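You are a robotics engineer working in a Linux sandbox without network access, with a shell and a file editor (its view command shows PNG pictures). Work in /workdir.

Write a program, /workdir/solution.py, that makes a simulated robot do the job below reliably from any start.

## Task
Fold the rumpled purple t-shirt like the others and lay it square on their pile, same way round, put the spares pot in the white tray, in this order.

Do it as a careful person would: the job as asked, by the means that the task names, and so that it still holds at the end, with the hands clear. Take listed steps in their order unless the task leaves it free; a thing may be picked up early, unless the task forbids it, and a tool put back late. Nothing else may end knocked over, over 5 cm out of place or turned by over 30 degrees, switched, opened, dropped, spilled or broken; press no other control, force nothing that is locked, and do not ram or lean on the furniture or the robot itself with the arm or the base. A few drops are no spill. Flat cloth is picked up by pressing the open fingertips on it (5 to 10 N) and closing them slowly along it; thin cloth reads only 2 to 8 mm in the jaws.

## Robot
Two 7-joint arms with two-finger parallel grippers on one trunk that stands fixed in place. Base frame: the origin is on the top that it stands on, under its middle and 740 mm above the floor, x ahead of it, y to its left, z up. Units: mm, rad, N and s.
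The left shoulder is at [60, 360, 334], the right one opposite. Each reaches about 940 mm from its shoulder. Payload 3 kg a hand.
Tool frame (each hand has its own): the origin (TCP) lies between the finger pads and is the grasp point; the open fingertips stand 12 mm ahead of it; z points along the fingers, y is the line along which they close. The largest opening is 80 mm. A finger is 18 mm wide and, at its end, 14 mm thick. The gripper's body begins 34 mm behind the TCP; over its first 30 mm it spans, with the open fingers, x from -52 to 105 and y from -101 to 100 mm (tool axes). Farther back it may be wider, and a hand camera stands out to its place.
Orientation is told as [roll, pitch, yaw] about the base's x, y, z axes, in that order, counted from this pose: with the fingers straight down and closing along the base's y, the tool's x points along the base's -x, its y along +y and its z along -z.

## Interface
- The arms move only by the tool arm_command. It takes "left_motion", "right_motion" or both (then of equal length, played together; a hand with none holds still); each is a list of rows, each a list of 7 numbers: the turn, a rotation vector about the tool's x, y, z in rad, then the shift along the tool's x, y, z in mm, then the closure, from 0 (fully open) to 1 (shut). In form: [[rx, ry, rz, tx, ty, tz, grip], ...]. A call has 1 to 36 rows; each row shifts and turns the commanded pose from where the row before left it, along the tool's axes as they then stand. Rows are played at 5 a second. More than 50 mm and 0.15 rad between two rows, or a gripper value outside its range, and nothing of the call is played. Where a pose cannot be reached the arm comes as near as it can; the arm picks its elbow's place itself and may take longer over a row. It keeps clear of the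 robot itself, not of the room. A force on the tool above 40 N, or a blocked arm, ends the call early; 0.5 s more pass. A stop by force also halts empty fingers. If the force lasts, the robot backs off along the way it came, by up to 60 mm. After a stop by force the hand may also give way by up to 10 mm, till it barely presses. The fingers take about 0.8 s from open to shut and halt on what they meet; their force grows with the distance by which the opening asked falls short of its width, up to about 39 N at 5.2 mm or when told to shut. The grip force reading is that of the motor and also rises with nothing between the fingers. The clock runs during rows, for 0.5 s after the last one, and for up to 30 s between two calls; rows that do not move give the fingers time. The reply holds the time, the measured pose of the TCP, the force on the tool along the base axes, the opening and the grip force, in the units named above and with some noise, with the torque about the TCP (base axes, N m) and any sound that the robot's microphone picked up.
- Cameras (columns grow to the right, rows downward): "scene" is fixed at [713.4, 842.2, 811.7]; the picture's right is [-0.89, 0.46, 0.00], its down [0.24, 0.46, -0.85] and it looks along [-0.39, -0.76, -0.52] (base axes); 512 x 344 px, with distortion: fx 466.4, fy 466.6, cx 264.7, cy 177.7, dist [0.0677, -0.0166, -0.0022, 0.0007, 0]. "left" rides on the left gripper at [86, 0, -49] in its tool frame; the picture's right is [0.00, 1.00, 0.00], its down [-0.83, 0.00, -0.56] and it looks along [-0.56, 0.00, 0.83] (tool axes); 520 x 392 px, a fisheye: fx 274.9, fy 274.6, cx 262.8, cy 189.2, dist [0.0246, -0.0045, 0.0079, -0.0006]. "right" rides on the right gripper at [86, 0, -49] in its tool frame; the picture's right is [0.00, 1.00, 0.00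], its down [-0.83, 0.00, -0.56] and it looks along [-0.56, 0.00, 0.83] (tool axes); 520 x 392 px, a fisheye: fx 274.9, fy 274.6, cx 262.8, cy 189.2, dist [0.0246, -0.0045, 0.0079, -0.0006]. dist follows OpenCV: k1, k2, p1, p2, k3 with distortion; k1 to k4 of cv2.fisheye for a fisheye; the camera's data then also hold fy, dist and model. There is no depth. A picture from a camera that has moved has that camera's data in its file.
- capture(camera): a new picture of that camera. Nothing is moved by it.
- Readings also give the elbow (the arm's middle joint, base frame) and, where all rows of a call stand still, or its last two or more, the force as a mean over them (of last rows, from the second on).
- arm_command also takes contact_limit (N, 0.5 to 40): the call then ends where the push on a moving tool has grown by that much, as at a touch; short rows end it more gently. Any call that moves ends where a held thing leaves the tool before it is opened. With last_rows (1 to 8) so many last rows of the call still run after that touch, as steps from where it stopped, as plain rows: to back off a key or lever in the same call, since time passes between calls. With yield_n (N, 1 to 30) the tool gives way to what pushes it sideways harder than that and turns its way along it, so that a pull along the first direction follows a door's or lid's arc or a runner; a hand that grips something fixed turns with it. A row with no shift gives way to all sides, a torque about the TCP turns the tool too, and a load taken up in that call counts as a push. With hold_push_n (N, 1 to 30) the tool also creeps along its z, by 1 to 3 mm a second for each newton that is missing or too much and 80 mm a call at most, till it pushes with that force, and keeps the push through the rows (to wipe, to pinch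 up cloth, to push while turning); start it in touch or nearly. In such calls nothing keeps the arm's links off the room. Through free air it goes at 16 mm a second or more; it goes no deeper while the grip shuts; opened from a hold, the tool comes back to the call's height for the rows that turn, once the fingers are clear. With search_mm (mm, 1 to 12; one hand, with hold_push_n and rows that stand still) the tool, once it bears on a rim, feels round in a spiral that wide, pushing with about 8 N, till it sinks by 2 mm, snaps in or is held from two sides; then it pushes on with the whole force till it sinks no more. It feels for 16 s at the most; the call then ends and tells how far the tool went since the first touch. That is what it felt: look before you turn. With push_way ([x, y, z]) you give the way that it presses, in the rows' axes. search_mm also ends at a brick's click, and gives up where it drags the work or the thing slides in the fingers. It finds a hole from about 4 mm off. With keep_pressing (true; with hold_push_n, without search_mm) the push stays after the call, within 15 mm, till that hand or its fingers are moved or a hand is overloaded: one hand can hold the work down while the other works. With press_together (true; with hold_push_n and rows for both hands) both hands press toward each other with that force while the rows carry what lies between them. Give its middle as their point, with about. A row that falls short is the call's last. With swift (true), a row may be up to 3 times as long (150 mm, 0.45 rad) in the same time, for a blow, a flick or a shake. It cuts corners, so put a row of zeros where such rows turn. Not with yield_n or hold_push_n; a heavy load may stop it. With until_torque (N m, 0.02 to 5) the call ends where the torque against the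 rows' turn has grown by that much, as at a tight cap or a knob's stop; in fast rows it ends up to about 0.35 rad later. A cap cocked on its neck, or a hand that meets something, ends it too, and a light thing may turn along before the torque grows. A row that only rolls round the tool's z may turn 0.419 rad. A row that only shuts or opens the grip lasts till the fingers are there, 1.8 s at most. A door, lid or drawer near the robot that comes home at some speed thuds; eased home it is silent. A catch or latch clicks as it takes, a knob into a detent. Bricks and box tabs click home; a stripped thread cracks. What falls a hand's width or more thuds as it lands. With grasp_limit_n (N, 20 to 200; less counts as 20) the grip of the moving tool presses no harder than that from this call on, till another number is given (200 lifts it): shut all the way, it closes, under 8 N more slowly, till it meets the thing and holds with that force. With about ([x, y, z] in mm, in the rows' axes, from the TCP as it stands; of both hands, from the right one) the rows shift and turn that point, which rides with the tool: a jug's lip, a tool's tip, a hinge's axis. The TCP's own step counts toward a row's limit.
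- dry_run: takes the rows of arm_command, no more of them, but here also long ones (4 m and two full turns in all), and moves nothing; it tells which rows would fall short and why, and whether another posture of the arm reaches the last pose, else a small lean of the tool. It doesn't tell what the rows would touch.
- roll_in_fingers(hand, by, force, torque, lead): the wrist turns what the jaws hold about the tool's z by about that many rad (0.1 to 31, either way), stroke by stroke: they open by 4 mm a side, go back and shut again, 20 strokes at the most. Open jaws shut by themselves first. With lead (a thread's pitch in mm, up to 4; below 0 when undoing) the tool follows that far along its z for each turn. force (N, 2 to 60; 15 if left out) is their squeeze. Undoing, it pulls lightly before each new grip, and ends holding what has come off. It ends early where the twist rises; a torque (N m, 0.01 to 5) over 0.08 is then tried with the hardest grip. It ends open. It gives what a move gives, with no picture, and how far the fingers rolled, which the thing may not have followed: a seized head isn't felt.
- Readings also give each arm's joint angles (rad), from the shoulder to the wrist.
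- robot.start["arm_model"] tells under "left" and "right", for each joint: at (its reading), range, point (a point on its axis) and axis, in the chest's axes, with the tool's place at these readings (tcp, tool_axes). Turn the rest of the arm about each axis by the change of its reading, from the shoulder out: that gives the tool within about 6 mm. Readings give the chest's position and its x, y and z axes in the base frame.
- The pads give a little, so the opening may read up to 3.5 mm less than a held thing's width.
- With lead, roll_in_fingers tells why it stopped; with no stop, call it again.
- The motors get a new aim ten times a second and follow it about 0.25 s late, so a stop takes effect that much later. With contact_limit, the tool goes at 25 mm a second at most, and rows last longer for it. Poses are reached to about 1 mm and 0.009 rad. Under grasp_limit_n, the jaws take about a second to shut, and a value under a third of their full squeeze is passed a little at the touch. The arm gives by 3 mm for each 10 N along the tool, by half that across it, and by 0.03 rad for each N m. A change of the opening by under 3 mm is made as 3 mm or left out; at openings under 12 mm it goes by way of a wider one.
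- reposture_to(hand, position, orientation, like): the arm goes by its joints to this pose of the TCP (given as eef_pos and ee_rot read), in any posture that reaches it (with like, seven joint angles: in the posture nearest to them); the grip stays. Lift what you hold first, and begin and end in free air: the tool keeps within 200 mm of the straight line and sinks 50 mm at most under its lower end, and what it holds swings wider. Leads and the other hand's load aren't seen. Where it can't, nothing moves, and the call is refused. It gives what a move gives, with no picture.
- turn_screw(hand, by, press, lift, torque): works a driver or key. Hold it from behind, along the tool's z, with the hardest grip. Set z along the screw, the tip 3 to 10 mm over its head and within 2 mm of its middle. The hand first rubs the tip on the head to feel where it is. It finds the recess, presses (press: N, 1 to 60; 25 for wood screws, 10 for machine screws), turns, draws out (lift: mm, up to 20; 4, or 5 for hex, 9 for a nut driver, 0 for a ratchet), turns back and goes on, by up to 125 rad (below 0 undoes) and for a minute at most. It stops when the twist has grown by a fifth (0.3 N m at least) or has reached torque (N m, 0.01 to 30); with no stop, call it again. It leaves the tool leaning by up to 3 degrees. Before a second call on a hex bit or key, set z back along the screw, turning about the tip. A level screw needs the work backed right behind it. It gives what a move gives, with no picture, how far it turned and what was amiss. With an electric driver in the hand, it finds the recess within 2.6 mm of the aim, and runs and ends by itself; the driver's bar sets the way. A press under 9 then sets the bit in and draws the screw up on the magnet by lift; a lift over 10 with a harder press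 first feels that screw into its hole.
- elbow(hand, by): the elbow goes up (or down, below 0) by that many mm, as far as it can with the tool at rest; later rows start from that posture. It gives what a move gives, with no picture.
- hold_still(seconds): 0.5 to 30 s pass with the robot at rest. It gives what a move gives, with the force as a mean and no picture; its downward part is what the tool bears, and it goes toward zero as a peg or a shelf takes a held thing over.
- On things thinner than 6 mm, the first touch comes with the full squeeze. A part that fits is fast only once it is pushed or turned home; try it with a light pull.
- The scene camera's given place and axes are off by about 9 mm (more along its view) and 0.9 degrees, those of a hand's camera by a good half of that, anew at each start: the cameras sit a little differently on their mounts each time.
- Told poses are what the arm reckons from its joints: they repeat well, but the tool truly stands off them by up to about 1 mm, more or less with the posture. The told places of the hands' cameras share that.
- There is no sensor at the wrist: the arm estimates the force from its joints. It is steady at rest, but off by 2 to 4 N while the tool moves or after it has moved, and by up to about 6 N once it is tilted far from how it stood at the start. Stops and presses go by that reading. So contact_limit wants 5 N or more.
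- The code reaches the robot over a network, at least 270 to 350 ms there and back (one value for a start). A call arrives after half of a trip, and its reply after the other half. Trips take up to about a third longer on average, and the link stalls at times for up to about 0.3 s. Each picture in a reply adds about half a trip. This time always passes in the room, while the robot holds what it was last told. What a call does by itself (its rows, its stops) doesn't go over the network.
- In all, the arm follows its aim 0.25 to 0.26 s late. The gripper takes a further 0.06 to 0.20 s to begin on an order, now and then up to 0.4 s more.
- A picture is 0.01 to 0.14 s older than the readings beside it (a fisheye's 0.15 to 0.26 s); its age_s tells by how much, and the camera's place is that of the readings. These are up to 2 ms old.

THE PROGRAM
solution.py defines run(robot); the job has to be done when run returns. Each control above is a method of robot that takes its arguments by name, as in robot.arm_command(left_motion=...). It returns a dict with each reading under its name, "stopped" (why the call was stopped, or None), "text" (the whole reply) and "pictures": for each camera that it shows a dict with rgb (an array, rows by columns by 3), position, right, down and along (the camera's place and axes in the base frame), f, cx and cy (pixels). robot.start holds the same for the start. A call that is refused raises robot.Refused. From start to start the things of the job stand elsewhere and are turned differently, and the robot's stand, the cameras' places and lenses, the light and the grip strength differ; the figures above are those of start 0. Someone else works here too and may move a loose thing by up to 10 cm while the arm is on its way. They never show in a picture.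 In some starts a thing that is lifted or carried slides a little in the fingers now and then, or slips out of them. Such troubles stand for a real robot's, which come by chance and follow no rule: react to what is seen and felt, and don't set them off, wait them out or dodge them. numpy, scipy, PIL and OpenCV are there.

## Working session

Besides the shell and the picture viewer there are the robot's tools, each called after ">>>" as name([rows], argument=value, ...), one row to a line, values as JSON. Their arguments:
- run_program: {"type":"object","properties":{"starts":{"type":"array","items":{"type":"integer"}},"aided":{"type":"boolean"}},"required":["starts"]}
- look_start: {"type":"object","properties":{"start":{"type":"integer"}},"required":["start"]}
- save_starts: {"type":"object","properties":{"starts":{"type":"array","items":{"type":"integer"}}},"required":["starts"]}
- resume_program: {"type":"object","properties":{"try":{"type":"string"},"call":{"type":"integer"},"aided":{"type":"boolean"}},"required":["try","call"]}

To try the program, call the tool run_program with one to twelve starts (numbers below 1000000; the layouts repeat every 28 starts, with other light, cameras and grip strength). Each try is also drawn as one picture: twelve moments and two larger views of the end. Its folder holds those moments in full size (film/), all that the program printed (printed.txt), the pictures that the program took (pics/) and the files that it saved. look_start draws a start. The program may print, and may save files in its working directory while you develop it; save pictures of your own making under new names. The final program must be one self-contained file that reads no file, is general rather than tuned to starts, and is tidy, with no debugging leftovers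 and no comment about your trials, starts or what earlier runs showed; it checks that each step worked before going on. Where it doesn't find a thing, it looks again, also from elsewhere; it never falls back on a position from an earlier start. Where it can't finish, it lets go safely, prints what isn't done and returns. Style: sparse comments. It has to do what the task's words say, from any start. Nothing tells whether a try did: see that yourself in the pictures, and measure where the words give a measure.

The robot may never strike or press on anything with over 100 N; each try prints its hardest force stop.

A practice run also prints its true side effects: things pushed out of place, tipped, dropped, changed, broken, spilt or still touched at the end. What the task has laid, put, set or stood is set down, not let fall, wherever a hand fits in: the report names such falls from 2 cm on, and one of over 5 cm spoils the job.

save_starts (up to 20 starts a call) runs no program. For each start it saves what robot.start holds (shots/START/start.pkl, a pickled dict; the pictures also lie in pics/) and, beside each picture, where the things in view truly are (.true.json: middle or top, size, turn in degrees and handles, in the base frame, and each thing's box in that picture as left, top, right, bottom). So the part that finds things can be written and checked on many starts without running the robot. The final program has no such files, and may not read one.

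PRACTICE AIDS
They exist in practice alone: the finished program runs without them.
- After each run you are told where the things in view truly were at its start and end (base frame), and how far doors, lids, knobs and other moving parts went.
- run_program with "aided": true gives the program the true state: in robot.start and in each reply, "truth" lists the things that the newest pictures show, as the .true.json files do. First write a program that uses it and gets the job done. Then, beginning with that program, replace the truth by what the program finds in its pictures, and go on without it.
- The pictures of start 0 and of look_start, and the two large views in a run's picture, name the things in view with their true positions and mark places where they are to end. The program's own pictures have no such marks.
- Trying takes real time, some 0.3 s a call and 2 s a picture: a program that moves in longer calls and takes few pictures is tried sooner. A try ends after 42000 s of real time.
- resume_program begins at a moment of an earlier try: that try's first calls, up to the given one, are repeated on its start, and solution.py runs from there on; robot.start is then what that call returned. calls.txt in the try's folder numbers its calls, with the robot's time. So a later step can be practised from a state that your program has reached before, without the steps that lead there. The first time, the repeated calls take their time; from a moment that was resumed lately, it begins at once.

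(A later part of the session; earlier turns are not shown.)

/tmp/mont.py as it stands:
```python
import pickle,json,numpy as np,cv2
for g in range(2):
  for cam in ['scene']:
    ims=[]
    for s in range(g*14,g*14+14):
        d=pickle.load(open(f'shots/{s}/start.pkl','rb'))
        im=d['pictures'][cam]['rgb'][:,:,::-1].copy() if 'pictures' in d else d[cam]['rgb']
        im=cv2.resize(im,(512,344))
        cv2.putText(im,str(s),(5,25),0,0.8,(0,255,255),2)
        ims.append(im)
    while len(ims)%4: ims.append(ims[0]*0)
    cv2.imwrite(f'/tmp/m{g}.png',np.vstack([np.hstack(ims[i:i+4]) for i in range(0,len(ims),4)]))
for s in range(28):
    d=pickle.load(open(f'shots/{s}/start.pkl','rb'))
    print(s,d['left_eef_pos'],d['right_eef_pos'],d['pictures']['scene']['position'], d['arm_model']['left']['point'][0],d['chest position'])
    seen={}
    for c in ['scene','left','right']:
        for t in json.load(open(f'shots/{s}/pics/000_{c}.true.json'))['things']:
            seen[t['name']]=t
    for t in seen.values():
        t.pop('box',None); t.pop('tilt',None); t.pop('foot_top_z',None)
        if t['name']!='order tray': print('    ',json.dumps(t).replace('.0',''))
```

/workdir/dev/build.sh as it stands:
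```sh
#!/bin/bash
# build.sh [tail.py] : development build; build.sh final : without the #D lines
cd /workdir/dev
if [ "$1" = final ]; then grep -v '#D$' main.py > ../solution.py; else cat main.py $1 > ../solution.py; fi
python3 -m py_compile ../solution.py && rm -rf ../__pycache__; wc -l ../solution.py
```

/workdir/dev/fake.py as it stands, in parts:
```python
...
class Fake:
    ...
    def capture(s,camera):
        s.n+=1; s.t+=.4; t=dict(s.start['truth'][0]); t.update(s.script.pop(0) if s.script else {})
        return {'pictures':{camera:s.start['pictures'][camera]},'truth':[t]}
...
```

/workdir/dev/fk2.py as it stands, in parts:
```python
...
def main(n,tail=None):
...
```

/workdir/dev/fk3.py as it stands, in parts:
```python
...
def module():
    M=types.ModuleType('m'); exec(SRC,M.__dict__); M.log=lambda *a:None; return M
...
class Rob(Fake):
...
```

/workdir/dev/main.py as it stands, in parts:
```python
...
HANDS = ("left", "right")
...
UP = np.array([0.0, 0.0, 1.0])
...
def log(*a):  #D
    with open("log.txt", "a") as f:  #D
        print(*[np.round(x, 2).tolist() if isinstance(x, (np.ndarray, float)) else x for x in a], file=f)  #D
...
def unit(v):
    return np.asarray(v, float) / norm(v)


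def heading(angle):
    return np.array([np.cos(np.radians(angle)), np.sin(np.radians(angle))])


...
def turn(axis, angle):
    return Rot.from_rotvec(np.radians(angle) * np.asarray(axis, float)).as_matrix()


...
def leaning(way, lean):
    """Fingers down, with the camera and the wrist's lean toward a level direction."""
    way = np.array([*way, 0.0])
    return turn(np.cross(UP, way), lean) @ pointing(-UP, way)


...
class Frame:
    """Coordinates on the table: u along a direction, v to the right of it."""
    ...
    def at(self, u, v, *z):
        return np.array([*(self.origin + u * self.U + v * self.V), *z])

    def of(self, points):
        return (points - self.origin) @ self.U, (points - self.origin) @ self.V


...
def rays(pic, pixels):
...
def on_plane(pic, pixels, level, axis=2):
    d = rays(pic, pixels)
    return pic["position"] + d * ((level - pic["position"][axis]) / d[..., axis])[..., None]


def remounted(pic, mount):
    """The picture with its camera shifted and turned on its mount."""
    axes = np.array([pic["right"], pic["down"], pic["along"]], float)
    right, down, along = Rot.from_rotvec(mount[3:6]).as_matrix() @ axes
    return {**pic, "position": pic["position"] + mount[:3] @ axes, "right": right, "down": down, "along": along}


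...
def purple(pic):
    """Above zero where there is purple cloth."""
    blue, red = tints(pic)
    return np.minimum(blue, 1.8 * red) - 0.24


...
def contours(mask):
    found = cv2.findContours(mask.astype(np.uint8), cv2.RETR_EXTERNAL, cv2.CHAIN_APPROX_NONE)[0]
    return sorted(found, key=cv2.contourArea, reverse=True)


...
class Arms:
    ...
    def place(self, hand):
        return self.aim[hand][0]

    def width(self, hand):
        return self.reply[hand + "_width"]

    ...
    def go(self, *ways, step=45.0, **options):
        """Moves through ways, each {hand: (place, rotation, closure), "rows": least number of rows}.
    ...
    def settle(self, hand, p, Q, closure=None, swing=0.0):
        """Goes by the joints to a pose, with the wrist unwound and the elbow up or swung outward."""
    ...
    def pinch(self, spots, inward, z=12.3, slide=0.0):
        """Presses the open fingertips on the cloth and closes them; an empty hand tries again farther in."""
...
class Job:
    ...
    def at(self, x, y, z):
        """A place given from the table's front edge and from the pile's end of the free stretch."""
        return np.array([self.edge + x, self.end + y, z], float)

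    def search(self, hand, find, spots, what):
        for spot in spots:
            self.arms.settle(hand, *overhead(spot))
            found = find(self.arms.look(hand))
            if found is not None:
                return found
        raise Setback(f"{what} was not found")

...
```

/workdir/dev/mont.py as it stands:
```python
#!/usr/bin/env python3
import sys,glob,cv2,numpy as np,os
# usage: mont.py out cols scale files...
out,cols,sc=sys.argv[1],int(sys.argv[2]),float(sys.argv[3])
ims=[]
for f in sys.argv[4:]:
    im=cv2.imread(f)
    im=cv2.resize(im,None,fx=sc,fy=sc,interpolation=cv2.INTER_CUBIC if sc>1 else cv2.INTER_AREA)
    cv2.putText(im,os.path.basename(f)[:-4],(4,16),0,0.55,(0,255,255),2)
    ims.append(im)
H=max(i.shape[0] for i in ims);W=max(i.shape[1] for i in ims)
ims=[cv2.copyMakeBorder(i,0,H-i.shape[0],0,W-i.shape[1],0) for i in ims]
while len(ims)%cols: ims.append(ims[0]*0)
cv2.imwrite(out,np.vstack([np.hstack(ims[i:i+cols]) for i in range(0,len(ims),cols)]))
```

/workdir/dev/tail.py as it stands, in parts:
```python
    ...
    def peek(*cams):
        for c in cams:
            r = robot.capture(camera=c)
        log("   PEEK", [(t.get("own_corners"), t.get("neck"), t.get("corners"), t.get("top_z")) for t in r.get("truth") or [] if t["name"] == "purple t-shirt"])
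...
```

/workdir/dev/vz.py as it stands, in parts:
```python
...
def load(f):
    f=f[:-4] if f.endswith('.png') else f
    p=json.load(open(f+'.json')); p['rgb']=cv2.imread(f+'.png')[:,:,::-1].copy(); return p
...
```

View /tmp/m.png

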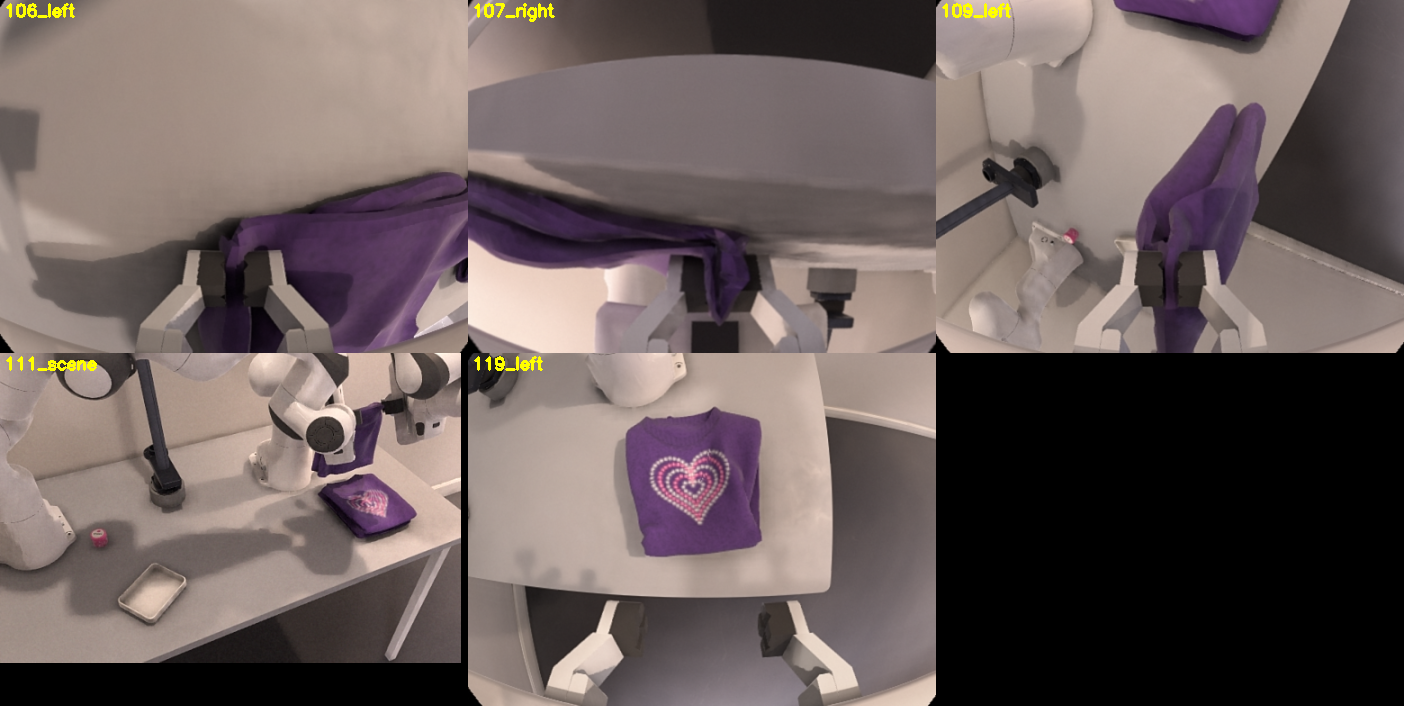

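```bash
cd /workdir/dev; cat fake.py; cat fk3.py; cat fk4.py; ls ../shots | tr '\n' ' '
```

```text
"""Kinematic stand-in for the robot: replays a program's motions and prints clearances."""
import pickle,json,sys,numpy as np
import kin
from kin import fk,ik,Rot,euler,orient
BS={h:np.sign(fk(h,np.array([0,0,0,2,0,1.3,0]))[3][5][1])*(-1 if h=='left' else 1) for h in('left','right')}
SS={'left':0,'right':0}
def spheres(h,q):
    p,R,pts,ax=fk(h,q); S,U,E,W,J=pts[1],pts[2],pts[3],pts[5],pts[6]
    a5=ax[4]*np.sign(ax[4]@(W-E)); F=W-384*a5
    o={'U':(U,62),'Um':((S+U)/2,62),'E':(E,68),'F':(F,60),'Fm':((F+W)/2,55),'W':(W,62),'W2':(W-90*a5,65),'J':(J,52),'J2':(J-R[:,2]*50,48),'fl':(p-R[:,2]*130,46)}
    a6=ax[5]*BS[h]; o['B']=(W+85*a6,47); o['B1']=(W+45*a6,52); o['B2']=(W-110*a5+88*a6,34); o['B3']=(W-220*a5+45*a6,48); o['W2']=(W-20*a5,52); o['W']=(W,52); del o['Fm']
    o['S1']=(S+60*ax[1],62); o['S2']=(S-60*ax[1],62); o['S3']=(S-[0,0,70]+35*ax[1]*SS[h],62); o['S4']=(S-[0,0,150],62)
    o['E1']=(E+55*ax[3],62); o['E2']=(E-55*ax[3],62); o['F2']=(F+110*a5,58); o['J3']=(J+R[:,2]*45,45); o['J4']=(J-R[:,2]*20,45)
    for k,y in enumerate((-75,-35,0,35,75)): o['h%d'%k]=(p+R@[0,y,-60],27)
    o['box']=(p+R@[-36,0,-55],18); o['cam']=(p+R@[88,0,-50],18)
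    return o
class Fake:
    class Refused(Exception): pass
    def __init__(s,n,typeB=None):
        s.start=pickle.load(open(f'/workdir/shots/{n}/start.pkl','rb'))
        s.start['truth']=json.load(open(f'/workdir/shots/{n}/pics/000_scene.true.json'))['things']
        s.B=s.start['truth'][0]['centre'][1]<-60
        s.q={h:np.array(s.start[h+'_joint angles']) for h in ('left','right')}
        s.cmd={h:(np.array(s.start[h+'_eef_pos']),orient(*s.start[h+'_ee_rot'])) for h in s.q}
        s.g={h:0 for h in s.q}; s.t=0; s.n=0
    def margins(s):
        m={}; sp={h:spheres(h,s.q[h]) for h in s.q}; py=185 if s.B else 485
        def put(k,v):
            m[k]=min(m.get(k,1e9),v)
        for h,o in sp.items():
            by=360 if h=='left' else -360
            for k,(c,r) in o.items():
                put(h[0]+':back',c[0]-r+200); put(h[0]+':side',c[1]-r+(845 if s.B else 545))
                put(h[0]+':table:'+k,np.hypot(max(0,c[0]-471),max(0,c[2],-30-c[2]))-r)
                put(h[0]+':pile:'+k,np.linalg.norm(np.maximum(0,[abs(c[0]-273)-118,abs(c[1]-py)-98,c[2]-42]))-r)
                put(h[0]+':post:'+k,np.hypot(c[0],c[1])-r-(62 if c[2]<160 else 25))
                if k not in('U','Um','E','F','Fm','W2','E1','E2','F2','B3','S1','S2','S3','S4'): put(h[0]+':own:'+k,np.linalg.norm([c[0]-60,c[1]-by,max(0,c[2]-400)])-r-75)
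                if h=='left':
                    for k2,(c2,r2) in sp['right'].items(): put('arms:'+k+'-'+k2,np.linalg.norm(c-c2)-r-r2)
            rg=np.array(kin.M[h]['range'])
            for j in range(7): put(h[0]+':j%d'%(j+1),min(s.q[h][j]-rg[j,0],rg[j,1]-s.q[h][j])*200)
        return m
    def reply(s):
        r={'clock':round(s.t,1),'stopped':None,'text':'','pictures':{}}
        for h in s.q:
            p,R,pts,_=fk(h,s.q[h]); r.update({h+'_eef_pos':p.round(1).tolist(),h+'_ee_rot':euler(R).tolist(),h+'_force':[0,0,0],h+'_width':max(3,80*(1-s.g[h])),h+'_joint angles':s.q[h].tolist(),h+'_elbow':pts[3].tolist()})
        return r
    def arm_command(s,left_motion=None,right_motion=None,**kw):
        mo={h:m for h,m in(('left',left_motion),('right',right_motion)) if m}; n=len(list(mo.values())[0]); worst={}; s.n+=1
        for i in range(n):
            for h,m in mo.items():
                p,R=s.cmd[h]; r=np.array(m[i]); s.cmd[h]=p+R@r[3:6],R@Rot.from_rotvec(r[:3]).as_matrix(); s.g[h]=r[6]
                lim=3 if kw.get('swift') else 1
                assert np.linalg.norm(r[3:6])<=50*lim and np.linalg.norm(r[:3])<=.15*lim,(h,i,r)
                s.q[h],e,er=ik(h,*s.cmd[h],s.q[h],15); worst[h[0]+':reach']=min(worst.get(h[0]+':reach',99),99 if e<3 and er<.02 else -max(e,er*100))
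            for k,v in s.margins().items(): worst[k]=min(worst.get(k,1e9),v)
        s.t+=n*.2+.8
        grp={}
        for k,v in worst.items():
            kk=':'.join(k.split(':')[:(1 if k.startswith('arms') else 2)])
            if v<(8 if 'table' in k or 'pile' in k else 45 if 'arms' in k else 25) and v<grp.get(kk,(0,1e9))[1]: grp[kk]=(k,v)
        print(s.n,'t=%.0f'%s.t,' '.join('%s %s'%(h[0],s.cmd[h][0].round().astype(int).tolist()) for h in mo),' '.join('%s=%.0f'%x for x in grp.values()))
        return s.reply()
    def hold_still(s,seconds): s.t+=seconds; return s.reply()
    def capture(s,camera):
        s.n+=1; s.t+=.4; t=dict(s.start['truth'][0]); t.update(s.script.pop(0) if s.script else {})
        return {'pictures':{camera:s.start['pictures'][camera]},'truth':[t]}
    script=[]
"""Kinematic replay with stubbed perception; prints the worst clearances for each step."""
import sys,os,types,warnings,inspect,glob,re,collections; warnings.simplefilter('ignore')
from fake import *
from fk2 import pic
import cv2
os.chdir('/tmp')
SRC=open('/workdir/dev/main.py').read()
def module():
    M=types.ModuleType('m'); exec(SRC,M.__dict__); M.log=lambda *a:None; return M
def outlines():
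    if os.path.exists('/tmp/outl.pkl'): return pickle.load(open('/tmp/outl.pkl','rb'))
    M=module(); O=collections.defaultdict(list)
    for r in sorted(glob.glob('/workdir/runs/0[2-9]?_*/log.txt')):
        t=open(r).read()
        if 'STEP fold_far_side' not in t or not t.count('look left') or r<'/workdir/runs/029': continue
        m=np.array(eval(re.search(r"mount (.*)",t)[1])['left']); e,end=map(float,re.search(r"survey edge (\S+) .* end (\S+)",t).groups())
        F=sorted(glob.glob(r[:-7]+'pics/*_left.png'))[1:]; step=None; k=0
        for l in t.split('\n'):
            if l.startswith('STEP'): step=l[5:]
            if 'look left' in l:
                p=pic(F[k][14:]); k+=1
                if step in('take_sleeve','fold_far_side','fold_in_half','lay_on_pile') and p['position'][2]>400 and p['position'][1]<end-50:
                    O[step].append(M.find_shirt(M.remounted(p,m),end+15,8)-[e,end])
    if not O['lay_on_pile']: O['lay_on_pile'].append(M.find_shirt(pic('018_start3/pics/054_left'),385,12)-[471,388])
    pickle.dump(dict(O),open('/tmp/outl.pkl','wb')); return O
class Rob(Fake):
    def note(s):
        for k,v in s.margins().items():
            kk=(s.step,':'.join(k.split(':')[:(1 if k.startswith('arms') else 2)]))
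            if v<s.worst.get(kk,(1e9,))[0]: s.worst[kk]=(v,k,s.n)
    def arm_command(s,left_motion=None,right_motion=None,**kw):
        mo={h:m for h,m in(('left',left_motion),('right',right_motion)) if m}; s.n+=1
        for i in range(len(list(mo.values())[0])):
            for h,m in mo.items():
                p,R=s.cmd[h]; r=np.array(m[i]); s.cmd[h]=p+R@r[3:6],R@Rot.from_rotvec(r[:3]).as_matrix(); s.g[h]=r[6]
                assert np.linalg.norm(r[3:6])<=50 and np.linalg.norm(r[:3])<=.15,(h,i,r)
                s.q[h]=ik(h,p+R@r[3:6]/2,R@Rot.from_rotvec(r[:3]/2).as_matrix(),s.q[h],3)[0]
                s.q[h],e,er=ik(h,*s.cmd[h],s.q[h],15)
                if e>3 or er>.02:
                    kk=(s.step,h[0]+':reach'); s.worst[kk]=min(s.worst.get(kk,(0,)),(-max(e,er*100),h[0]+':reach',s.n))
            s.note()
        s.say(mo); return s.reply()
    def say(s,hs,w=''):
        if V and re.search(V,s.step): print(s.n,s.step,w,' '.join('%s %s q%s'%(h[0],s.cmd[h][0].round().astype(int).tolist(),s.q[h].round(1).tolist()) for h in hs).replace(', ',','))
    def reposture_to(s,hand,position,orientation,like):
        p,Q=np.array(position),orient(*orientation); rg=np.array(kin.M[hand]['range']); like=np.clip(like,rg[:,0]+.05,rg[:,1]-.05)
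        q=ik(hand,p,Q,like,200)[0]
        for _ in range(12):
            n=null(hand,q); q,e,er=ik(hand,p,Q,q+n*np.clip(n@(like-q),-.2,.2),50)
        q=ik(hand,p,Q,q+null(hand,q)*np.random.uniform(-.12,.12),50)[0]
        q0=s.q[hand]; s.n+=1
        if e>3: s.worst[(s.step,hand[0]+':reach')]=(-e,'settle',s.n)
        for t in np.linspace(0,1,12): s.q[hand]=q0+(q-q0)*t; s.note()
        s.cmd[hand]=p,Q; s.say([hand],'settle'); return s.reply()
    def elbow(s,hand,by):
        z=lambda q:fk(hand,q)[2][3][2]*np.sign(by); z0=z(s.q[hand]); s.n+=1
        for _ in range(80):
            n=null(hand,s.q[hand]); c=[ik(hand,*s.cmd[hand],s.q[hand]+k*n,20) for k in(-.06,.06)]
            q=max([x[0] for x in c if x[1]<2] or [s.q[hand]],key=z)
            if z(q)<z(s.q[hand])+.05 or z(q)-z0>abs(by): break
            s.q[hand]=q; s.note()
        s.say([hand],'elbow'); return s.reply()
def null(h,q):
    a,R,pts,ax=fk(h,q); return np.linalg.svd(np.vstack([np.cross(ax,a-pts).T/300,ax.T]))[2][-1]
def one(n,seed):
    M=module(); f=Rob(n); f.worst={}; f.step='survey'; rng=np.random.default_rng(seed*100+n); O=outlines(); T=f.start['truth'][0]
    py=185 if f.B else 485; job=M.Job(f); pile=M.Frame((278,py-1),(1,0)); edge=rng.uniform(467,474); jit=rng.uniform(-8,8,2)
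    def log(*a):
        if a[0]=='STEP': f.step=a[1]
    M.log=log; M.Arms.look=lambda s,h:{'position':np.zeros(3)}; M.remounted=lambda p,m:p; M.calibrate=lambda p:np.zeros(6)
    M.find_heart=lambda p:np.array([293.,py-2]); M.find_pile=lambda p,t=0:(pile,220,183); M.find_edge=lambda p:np.array([[edge,0,0]]); M.find_tray=lambda p,n=None:None
    M.find_pot=lambda p:np.array([200.,py-97-rng.choice([480,600])])
    def shirt(p,y,z=4):
        if f.step in O: return O[f.step][(seed+n)%len(O[f.step])]+[job.edge,job.end]+jit
    M.find_shirt=shirt; cuff=M.find_cuff; c=np.array(T['own_corners'][3][:2]); i=M.heading(M.bearing(np.array(T['centre'][:2])-c)-4)
    M.find_cuff=lambda o:[(c-9*i,i)]*2 if f.step=='hang' else cuff(o)
    M.lowest_ray=lambda p:None; low=[rng.uniform(-15,40),rng.uniform(-25,40),-508]; M.crossing=lambda l:(job.arms.place('left')+low,1); M.find_tip=lambda p,t:t+[0,-22,rng.uniform(-8,8)]
    try: job.survey(); job.fold_shirt()
    except M.Setback as e: print(n,'SETBACK',f.step,e)
    return f.B,f.worst
V=os.environ.get('V')
if __name__=='__main__':
    from multiprocessing import Pool
    outlines(); ns=list(map(int,sys.argv[1:])) or range(28); W={}
    for n,(B,w) in zip(ns,Pool(1 if V else 2).starmap(one,[(n,int(os.environ.get('SEED',0))) for n in ns])):
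        for (st,k),(v,name,c) in w.items():
            if v<W.get((B,st,k),(1e9,))[0]: W[B,st,k]=(v,name,c,n)
    for B in (False,True):
        for st in dict.fromkeys(k[1] for k in W):
            t=' '.join('%s=%.0f(s%d c%d)'%(x[1],x[0],x[3],x[2]) for (b,s_,k),x in W.items() if b==B and s_==st and x[0]<(5 if 'table' in k or 'pile' in k or ':j' in k else 60 if 'arms' in k else 35 if 'side' in k else 20))
            if t: print('AB'[B],st,t)
"""Scores postures for the half fold."""
import sys,itertools,warnings; warnings.simplefilter('ignore')
from fk3 import *
def trial(n,org,ang,w,nl,ns,fl,fs,nt,ft,verbose=False):
    M=module(); f=Rob(n); f.worst={}; f.step='x'; np.random.seed(0); arms=M.Arms(f); strip=M.Frame(org,M.heading(ang)); hem,top=-45,375
    far,near=('right','left') if f.B else ('left','right')
    across={near:-w,far:w}; start={near:-30,far:-18}; lean={near:(-strip.V,nl),far:(strip.V,fl)}
    def both(share,z,c=None):
        goal=2*(top-212)-30
        return {h:(strip.at(u+share*(goal-2*u),across[h],z),M.turn([*strip.V,0],share*{near:nt,far:ft}[h])@M.leaning(*lean[h]),c) for h,u in start.items()}
    f.step='pre'
    arms.settle(far,strip.at(hem,across[far]+130,170),both(0,0)[far][1],swing=fs)
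    arms.settle(near,strip.at(start[near],across[near],120),both(0,0)[near][1],swing=ns)
    f.step='hem'; arms.go(both(0,70)); arms.go(both(0,16)); q0={h:f.q[h].round(1).tolist() for h in f.q}
    f.step='arc'; arms.go(both(0.05,52),both(0.23,105),both(0.52,128),both(0.83,95),both(1,46)); arms.go(both(1.05,85))
    W={k:v for k,v in f.worst.items() if k[0]!='pre'}
    need=lambda k:0 if 'table' in k else -5 if ':j' in k else 5 if 'pile' in k else 20 if 'S' in k and 'arms' in k else 35 if 'arms' in k else 15
    L=sorted((round(v[0]-need(v[1])),k[0],v[1]) for k,v in W.items() if 'table' not in k[1] or 'cam' not in v[1] or v[0]<0)
    return L[:4],q0,{h:f.q[h].round(1).tolist() for h in f.q}
if __name__=='__main__':
    from multiprocessing import Pool
    cases={'A':(3,(291,0),81,58),'B':(14,(291,-300),80,58)}
    t=sys.argv[1]; P=list(itertools.product(*[eval(a) for a in sys.argv[2:8]]))
    R=Pool(2).starmap(trial,[cases[t]+p for p in P])
    for p,r in sorted(zip(P,R),key=lambda x:-x[1][0][0][0])[:12]: print(p,r[0]); 
    print(r[1:])
0 1 10 11 12 13 14 15 16 17 18 19 2 20 21 22 23 24 25 26 27 3 4 5 6 7 8 9 
```

```bash
cd /workdir/dev; cat > fk5.py <<'E'
"""Scores postures for pinching the packet's fold."""
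import sys,itertools,warnings; warnings.simplefilter('ignore')
from fk3 import *
def trial(n,grip,ang,ll,lr,tilt,sw):
    M=module(); f=Rob(n); f.worst={}; f.step='pre'; np.random.seed(0); arms=M.Arms(f); U=M.heading(ang)
    def pair(c,z,along,ll,lr,pitch=0,spread=72):
        fr=M.Frame(c,along); P=M.turn(np.cross(M.UP,[*fr.U,0]),pitch)
        return {"left":(fr.at(0,-spread,z),P@M.leaning(-fr.V,ll)),"right":(fr.at(0,spread,z),P@M.leaning(fr.V,lr))}
    grip=np.array(grip,float); o=pair(grip,80,U,ll,lr,tilt)
    arms.settle('right',o['right'][0]+[100,-100,80],o['right'][1]); arms.settle('left',o['left'][0]+[0,0,30],o['left'][1],swing=sw)
    f.step='pinch'
    try: arms.go(o,pair(grip,16,U,ll,lr,tilt),pair(grip+22*U,16,U,ll,lr,tilt)); q0={h:f.q[h].round(1).tolist() for h in f.q}
    except M.Setback: return [(-99,'','blocked')],0
    f.step='lift'
    try: arms.go(pair(grip+30*U,50,U,ll,lr),pair(grip+45*U+[40,0],150,M.heading(75),ll,lr),pair(grip+[78,40],274,M.heading(55),ll,lr,10))
    except M.Setback: return [(-98,'','blocked')],0
    W={k:v for k,v in f.worst.items() if k[0]!='pre'}
    need=lambda k:0 if 'table' in k else -5 if ':j' in k else 5 if 'pile' in k else 20 if 'S' in k and 'arms' in k else 30 if 'arms' in k else 15
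    return sorted((round(v[0]-need(v[1])),k[0],v[1]) for k,v in W.items())[:4],q0
if __name__=='__main__':
    from multiprocessing import Pool
    cases={'A':(3,(333,177),81),'B':(14,(333,-123),80)}
    t=sys.argv[1]; P=list(itertools.product(*[eval(a) for a in sys.argv[2:6]]))
    for p,r in zip(P,Pool(2).starmap(trial,[cases[t]+p for p in P])): print(p,r[0],r[1] and r[1]['left'])
E
time python3 fk5.py A '[-14,0,10,20]' '[10,20,35]' '[-8,-18]' '[0]' | cut -c1-220
```

```text
(-14, 10, -8, 0) [(-42, 'pinch', 'arms:J2-B'), (-40, 'lift', 'arms:J2-B'), (11, 'lift', 'l:j4'), (21, 'pinch', 'l:j4')] [0.6, 0.2, -0.0, 2.9, -0.0, 0.3, 0.5]
(-14, 10, -18, 0) [(-53, 'pinch', 'arms:W-B'), (-42, 'lift', 'arms:J2-B'), (11, 'lift', 'l:j4'), (21, 'pinch', 'l:table:h0')] [0.7, 0.2, -0.0, 2.9, -0.3, 0.4, 0.9]
(-14, 20, -8, 0) [(-14, 'lift', 'arms:J2-B'), (-14, 'pinch', 'arms:J2-B'), (11, 'lift', 'l:j4'), (21, 'pinch', 'l:j4')] [0.6, 0.2, -0.0, 2.9, -0.0, 0.3, 0.5]
(-14, 20, -18, 0) [(-14, 'lift', 'arms:J2-B'), (-13, 'pinch', 'arms:W-B'), (11, 'lift', 'l:j4'), (19, 'pinch', 'r:table:h4')] [0.7, 0.2, -0.0, 2.9, -0.3, 0.4, 0.9]
(-14, 35, -8, 0) [(11, 'lift', 'l:j4'), (15, 'pinch', 'r:table:cam'), (21, 'pinch', 'l:j4'), (24, 'lift', 'arms:J-box')] [0.6, 0.2, -0.0, 2.9, -0.0, 0.3, 0.5]
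(-14, 35, -18, 0) [(11, 'lift', 'l:j4'), (13, 'pinch', 'r:table:h4'), (21, 'pinch', 'l:table:h0'), (23, 'lift', 'r:table:cam')] [0.7, 0.2, -0.0, 2.9, -0.3, 0.4, 0.9]
(0, 10, -8, 0) [(-29, 'pinch', 'arms:J2-B'), (-27, 'lift', 'arms:J2-B'), (-13, 'lift', 'l:own:B2'), (-7, 'pinch', 'l:own:B2')] [2.4, -0.6, -2.1, 2.9, -1.6, 0.6, 1.7]
(0, 10, -18, 0) [(-31, 'pinch', 'arms:W-B'), (-29, 'lift', 'arms:J2-B'), (-13, 'lift', 'l:own:B2'), (9, 'lift', 'l:j4')] [1.0, 0.2, -0.4, 2.9, -0.9, 0.2, 1.4]
(0, 20, -8, 0) [(-13, 'lift', 'l:own:B2'), (-12, 'pinch', 'arms:W-B'), (-7, 'pinch', 'l:own:B2'), (5, 'lift', 'arms:W-B')] [2.4, -0.6, -2.1, 2.9, -1.6, 0.6, 1.7]
(0, 20, -18, 0) [(-13, 'lift', 'l:own:B2'), (3, 'pinch', 'arms:W2-B'), (7, 'lift', 'arms:J2-B'), (9, 'lift', 'l:j4')] [1.0, 0.2, -0.4, 2.9, -0.9, 0.2, 1.4]
(0, 35, -8, 0) [(-13, 'lift', 'l:own:B2'), (-7, 'pinch', 'l:own:B2'), (9, 'lift', 'l:j4'), (15, 'pinch', 'l:j4')] [2.4, -0.6, -2.1, 2.9, -1.6, 0.6, 1.7]
(0, 35, -18, 0) [(-13, 'lift', 'l:own:B2'), (9, 'lift', 'l:j4'), (13, 'pinch', 'r:table:h4'), (14, 'pinch', 'l:j4')] [1.0, 0.2, -0.4, 2.9, -0.9, 0.2, 1.4]
(10, 10, -8, 0) [(-98, '', 'blocked')] 0
(10, 10, -18, 0) [(-98, '', 'blocked')] 0
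(10, 20, -8, 0) [(-98, '', 'blocked')] 0
(10, 20, -18, 0) [(-98, '', 'blocked')] 0
(10, 35, -8, 0) [(-98, '', 'blocked')] 0
(10, 35, -18, 0) [(-98, '', 'blocked')] 0
(20, 10, -8, 0) [(-98, '', 'blocked')] 0
(20, 10, -18, 0) [(-98, '', 'blocked')] 0
(20, 20, -8, 0) [(-98, '', 'blocked')] 0
(20, 20, -18, 0) [(-98, '', 'blocked')] 0
(20, 35, -8, 0) [(-98, '', 'blocked')] 0
(20, 35, -18, 0) [(-98, '', 'blocked')] 0
real	0m3.697s
user	0m6.877s
sys	0m0.105s
```

```bash
cd /workdir/dev; cat > exp.txt <<'E'
packet = Frame([349.7, 271.05], job.axis); fold, middle = -95.4, -2.0
def pair(centre, z, along, lean_l, lean_r, pitch=0, closure=None, spread=SP, dz=0):
    f = Frame(centre, along); P = turn(np.cross(UP, [*f.U, 0]), pitch)
    return {"left": (f.at(0, -spread, z + dz / 2), P @ leaning(-f.V, lean_l), closure), "right": (f.at(0, spread, z - dz / 2), P @ leaning(f.V, lean_r), closure)}
grip = packet.at(fold + AT, middle); over = pair(grip, 80, packet.U, -14, 35, -8, 0.4)
arms.settle("left", over["left"][0] + [40, 0, 60], over["left"][1]); arms.go(over)
arms.pinch({h: over[h][0][:2] for h in HANDS}, packet.U, ZZ, 22)
peek("left", "right")
def meas(tag, *cams):
    for c in cams or ["left"]: r = robot.capture(camera=c)
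    t = [t for t in r["truth"] if t["name"] == "purple t-shirt"][0]
    a, b = arms.place("left"), arms.place("right"); d = unit((a - b) * [1, 1, 0]); m = (a + b) / 2
    log("MEAS", tag, "neck", float((t["neck"] - m) @ d), float(m[2] - t["neck"][2]), "hem", [round(float((c - m) @ d)) for c in t["own_corners"][:2]], [round(m[2] - c[2]) for c in t["own_corners"][:2]], "w", arms.width("left"), arms.width("right"))
arms.go(pair(grip + 30 * packet.U, 50, packet.U, -14, 35), pair(grip + 45 * packet.U + [40, 0], 150, heading(75), -14, 35), pair([410, 220], 285, heading(55), -14, 35), pair([400, 230], 300, heading(15), -14, 35), {"rows": 4}); meas("plain", "left", "scene")
c = [400, 230]
for tag, a in (("right20", (-8, 20, 10, None, SP, 0)), ("right20+15", (-8, 20, 10, None, SP, 15)), ("back+15", (-14, 35, 10, None, SP, 15))):
    arms.go(pair(c, 300, heading(5), *a), {"rows": 4}); meas(tag, "left", "right", "scene")
E
python3 mktail.py 029_start21 "AT, SP, ZZ = 7, 76, 16.0
$(cat exp.txt)"; ./build.sh tail.py
```

```text
1043 ../solution.py
```

>>> resume_program(try="029_start21", call=71, aided=true)

```text
start 21: the program ran to its end; ended at 212 s after 20 calls; force stops 0; side effects: order tee is still touched; picture: runs/034_start21/film.png
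truly, at the start (base frame, mm): purple t-shirt middle [277.0, 157.0, 22.0], its own corners (two of the hem, then the upper outer ends) [[322.0, 189.0, 3.0], [274.0, 150.0, 2.0], [233.0, 211.0, 1.0], [343.0, 53.0, 2.0]], the middle of its top edge [239.0, 113.0, 2.0], 22% lying open; spares pot middle [104.0, -213.0, 17.0], turned 63.0 degrees; order tray top [321.0, -135.0, 4.0], turned 125.0 degrees; white tray middle [321.0, -135.0, 11.0], turned 125.0 degrees
truly, at the end (base frame, mm): purple t-shirt middle [399.0, 230.0, 213.0], its own corners (two of the hem, then the upper outer ends) [[411.0, 173.0, 102.0], [401.0, 287.0, 109.0], [401.0, 201.0, 154.0], [396.0, 257.0, 162.0]], the middle of its top edge [379.0, 223.0, 102.0], 9% lying open; spares pot middle [104.0, -213.0, 17.0], turned 63.0 degrees; order tray top [321.0, -135.0, 4.0], turned 125.0 degrees; folded purple t-shirt middle [275.0, 485.0, 31.0], turned 91.0 degrees; folded purple t-shirt middle [265.0, 481.0, 10.0], turned 89.0 degrees; white tray middle [321.0, -135.0, 11.0], turned 125.0 degrees
```

```bash
cd /workdir; d=$(ls -d runs/*_start21 | tail -1); grep -E "MEAS|TEXT|Error|n=12 " $d/log.txt | cut -c1-200; python3 dev/mont.py /tmp/m.png 4 0.8 $(ls $d/pics/*.png | tail -n +2)
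```

```text
  l n=12 t=194.8 [264.1, 216.3, 20.1] off [1.85, -1.42, 4.1] w 7.0 F [-2.8, -4.1, 15.3] q [0.6, 0.2, -0.0, 3.0, -0.1, 0.3, 0.5]
  r n=12 t=194.8 [413.4, 195.3, 21.0] off [1.04, 1.44, 5.0] w 8.1 F [-0.7, -2.6, 9.4] q [0.7, 0.9, 0.2, 1.5, 0.5, 1.0, -2.5]
MEAS plain neck -21.18 198.0 hem [-65, 51] [188, 197] w 6.7 7.8
MEAS right20 neck -26.59 195.0 hem [-89, 46] [191, 196] w 6.7 7.4
MEAS right20+15 neck -11.03 195.0 hem [-88, 52] [197, 189] w 6.7 7.4
MEAS back+15 neck -5.14 198.0 hem [-58, 57] [198, 191] w 6.7 7.4
```

View /tmp/m.png

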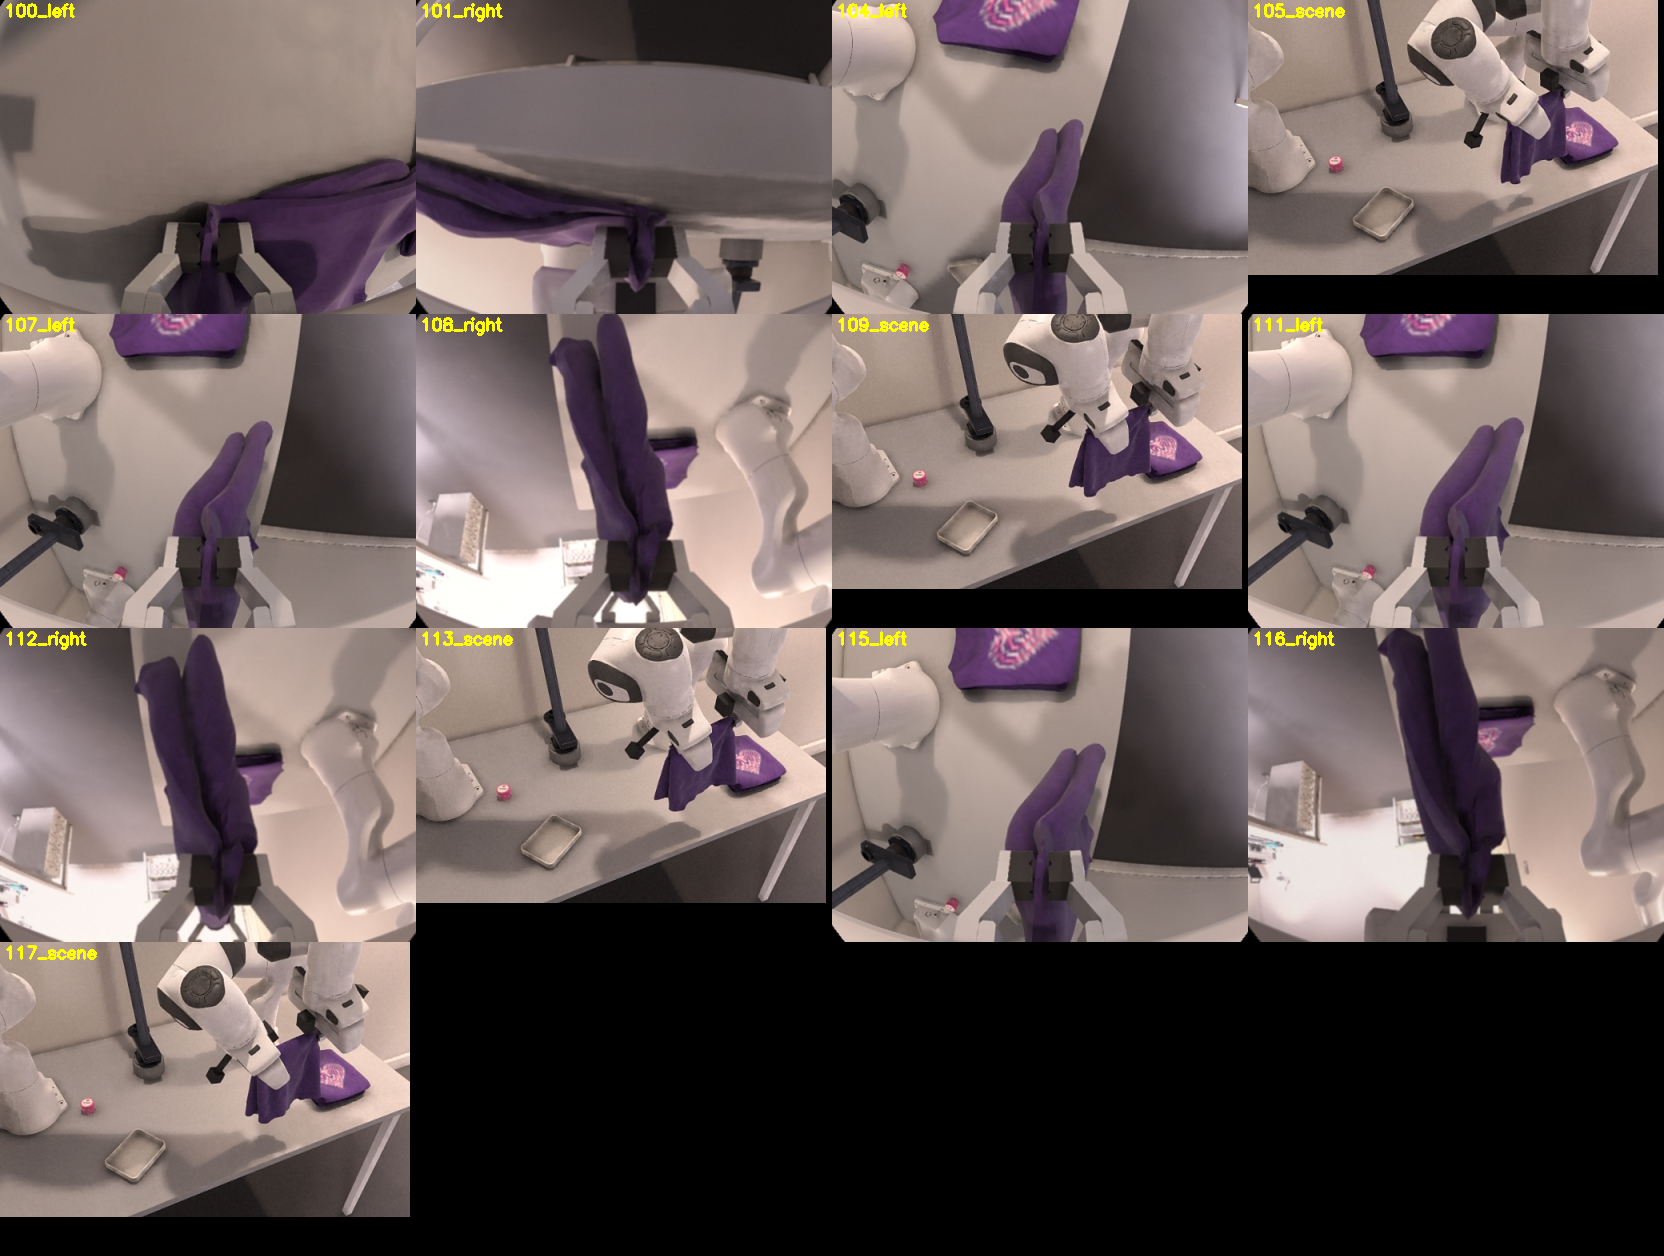

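```bash
cd /workdir/dev; cat > t7.py <<'E'
import sys,glob,re,types,numpy as np,cv2,vz
M=types.ModuleType('m'); exec(open('/workdir/dev/main.py').read(),M.__dict__); M.log=lambda *a:None
d='/workdir/runs/034_start21'
mount=eval(re.search(r"mount (.*)",open(d+'/log.txt').read())[1])
for n,h,hd in ((104,'left',15),(107,'left',5),(108,'right',5),(111,'left',5),(112,'right',5),(115,'left',5)):
    p=vz.load(f'{d}/pics/{n}_{h}.png'); p={k:(np.array(v) if isinstance(v,list) else v) for k,v in p.items()}; p=M.remounted(p,np.array(mount[h]))
    f=M.Frame((400,230),M.heading(hd)); out=[]
    for c in M.contours(M.purple(p)>0)[:2]:
        P=M.on_plane(p,c[:,0].astype(float),300-190); ok=M.rays(p,c[:,0].astype(float))[:,2]<-.5
        u,v=f.of(P[ok,:2]); s=-1 if h=='left' else 1
        if ok.any(): out.append([(k,int(round((s*v[np.abs(u-k)<4]).max()))) for k in range(-40,50,8) if (np.abs(u-k)<4).any()])
    print(n,h,out)
E
python3 t7.py
```

```text
104 left [[(-40, 5), (-32, 16), (-24, 27), (-16, 41), (-8, 54), (0, 75), (8, 82), (16, 82), (24, 80), (32, 90), (40, 94), (48, 94)], [(-40, 239), (-32, 238), (-24, 232), (-16, 219), (-8, 221), (0, 225), (8, 229), (16, 238), (24, 238), (32, 238), (40, 239), (48, 239)]]
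107 left [[(-40, 17), (-32, 28), (-24, 41), (-16, 59), (-8, 73), (0, 76), (8, 77), (16, 84), (24, 91), (32, 92), (40, 92)], [(-40, 214), (-32, 214), (-24, 214), (-16, 213), (-8, 213), (0, 213), (8, 214)]]
108 right [[(-40, 48), (-32, 85), (-24, 112), (-16, 117), (-8, 118), (0, 113), (8, 92), (16, 93), (24, 96), (32, 98), (40, 95), (48, 85)]]
111 left [[(-40, 27), (-32, 41), (-24, 53), (-16, 67), (-8, 80), (0, 83), (8, 83), (16, 82), (24, 91), (32, 94), (40, 95), (48, 91)], [(-40, 216), (-32, 216), (-24, 215), (-16, 215), (-8, 215), (0, 215), (8, 215)]]
112 right [[(-40, 63), (-32, 93), (-24, 110), (-16, 111), (-8, 107), (0, 83), (8, 92), (16, 92), (24, 90), (32, 89), (40, 87), (48, 72)], [(48, -114)]]
115 left [[(-40, 41), (-32, 51), (-24, 65), (-16, 78), (-8, 89), (0, 91), (8, 91), (16, 91), (24, 97), (32, 99), (40, 100), (48, 92)], [(-40, 215), (-32, 223), (-24, 228), (-16, 240), (-8, 240), (0, 239), (8, 239)]]
```

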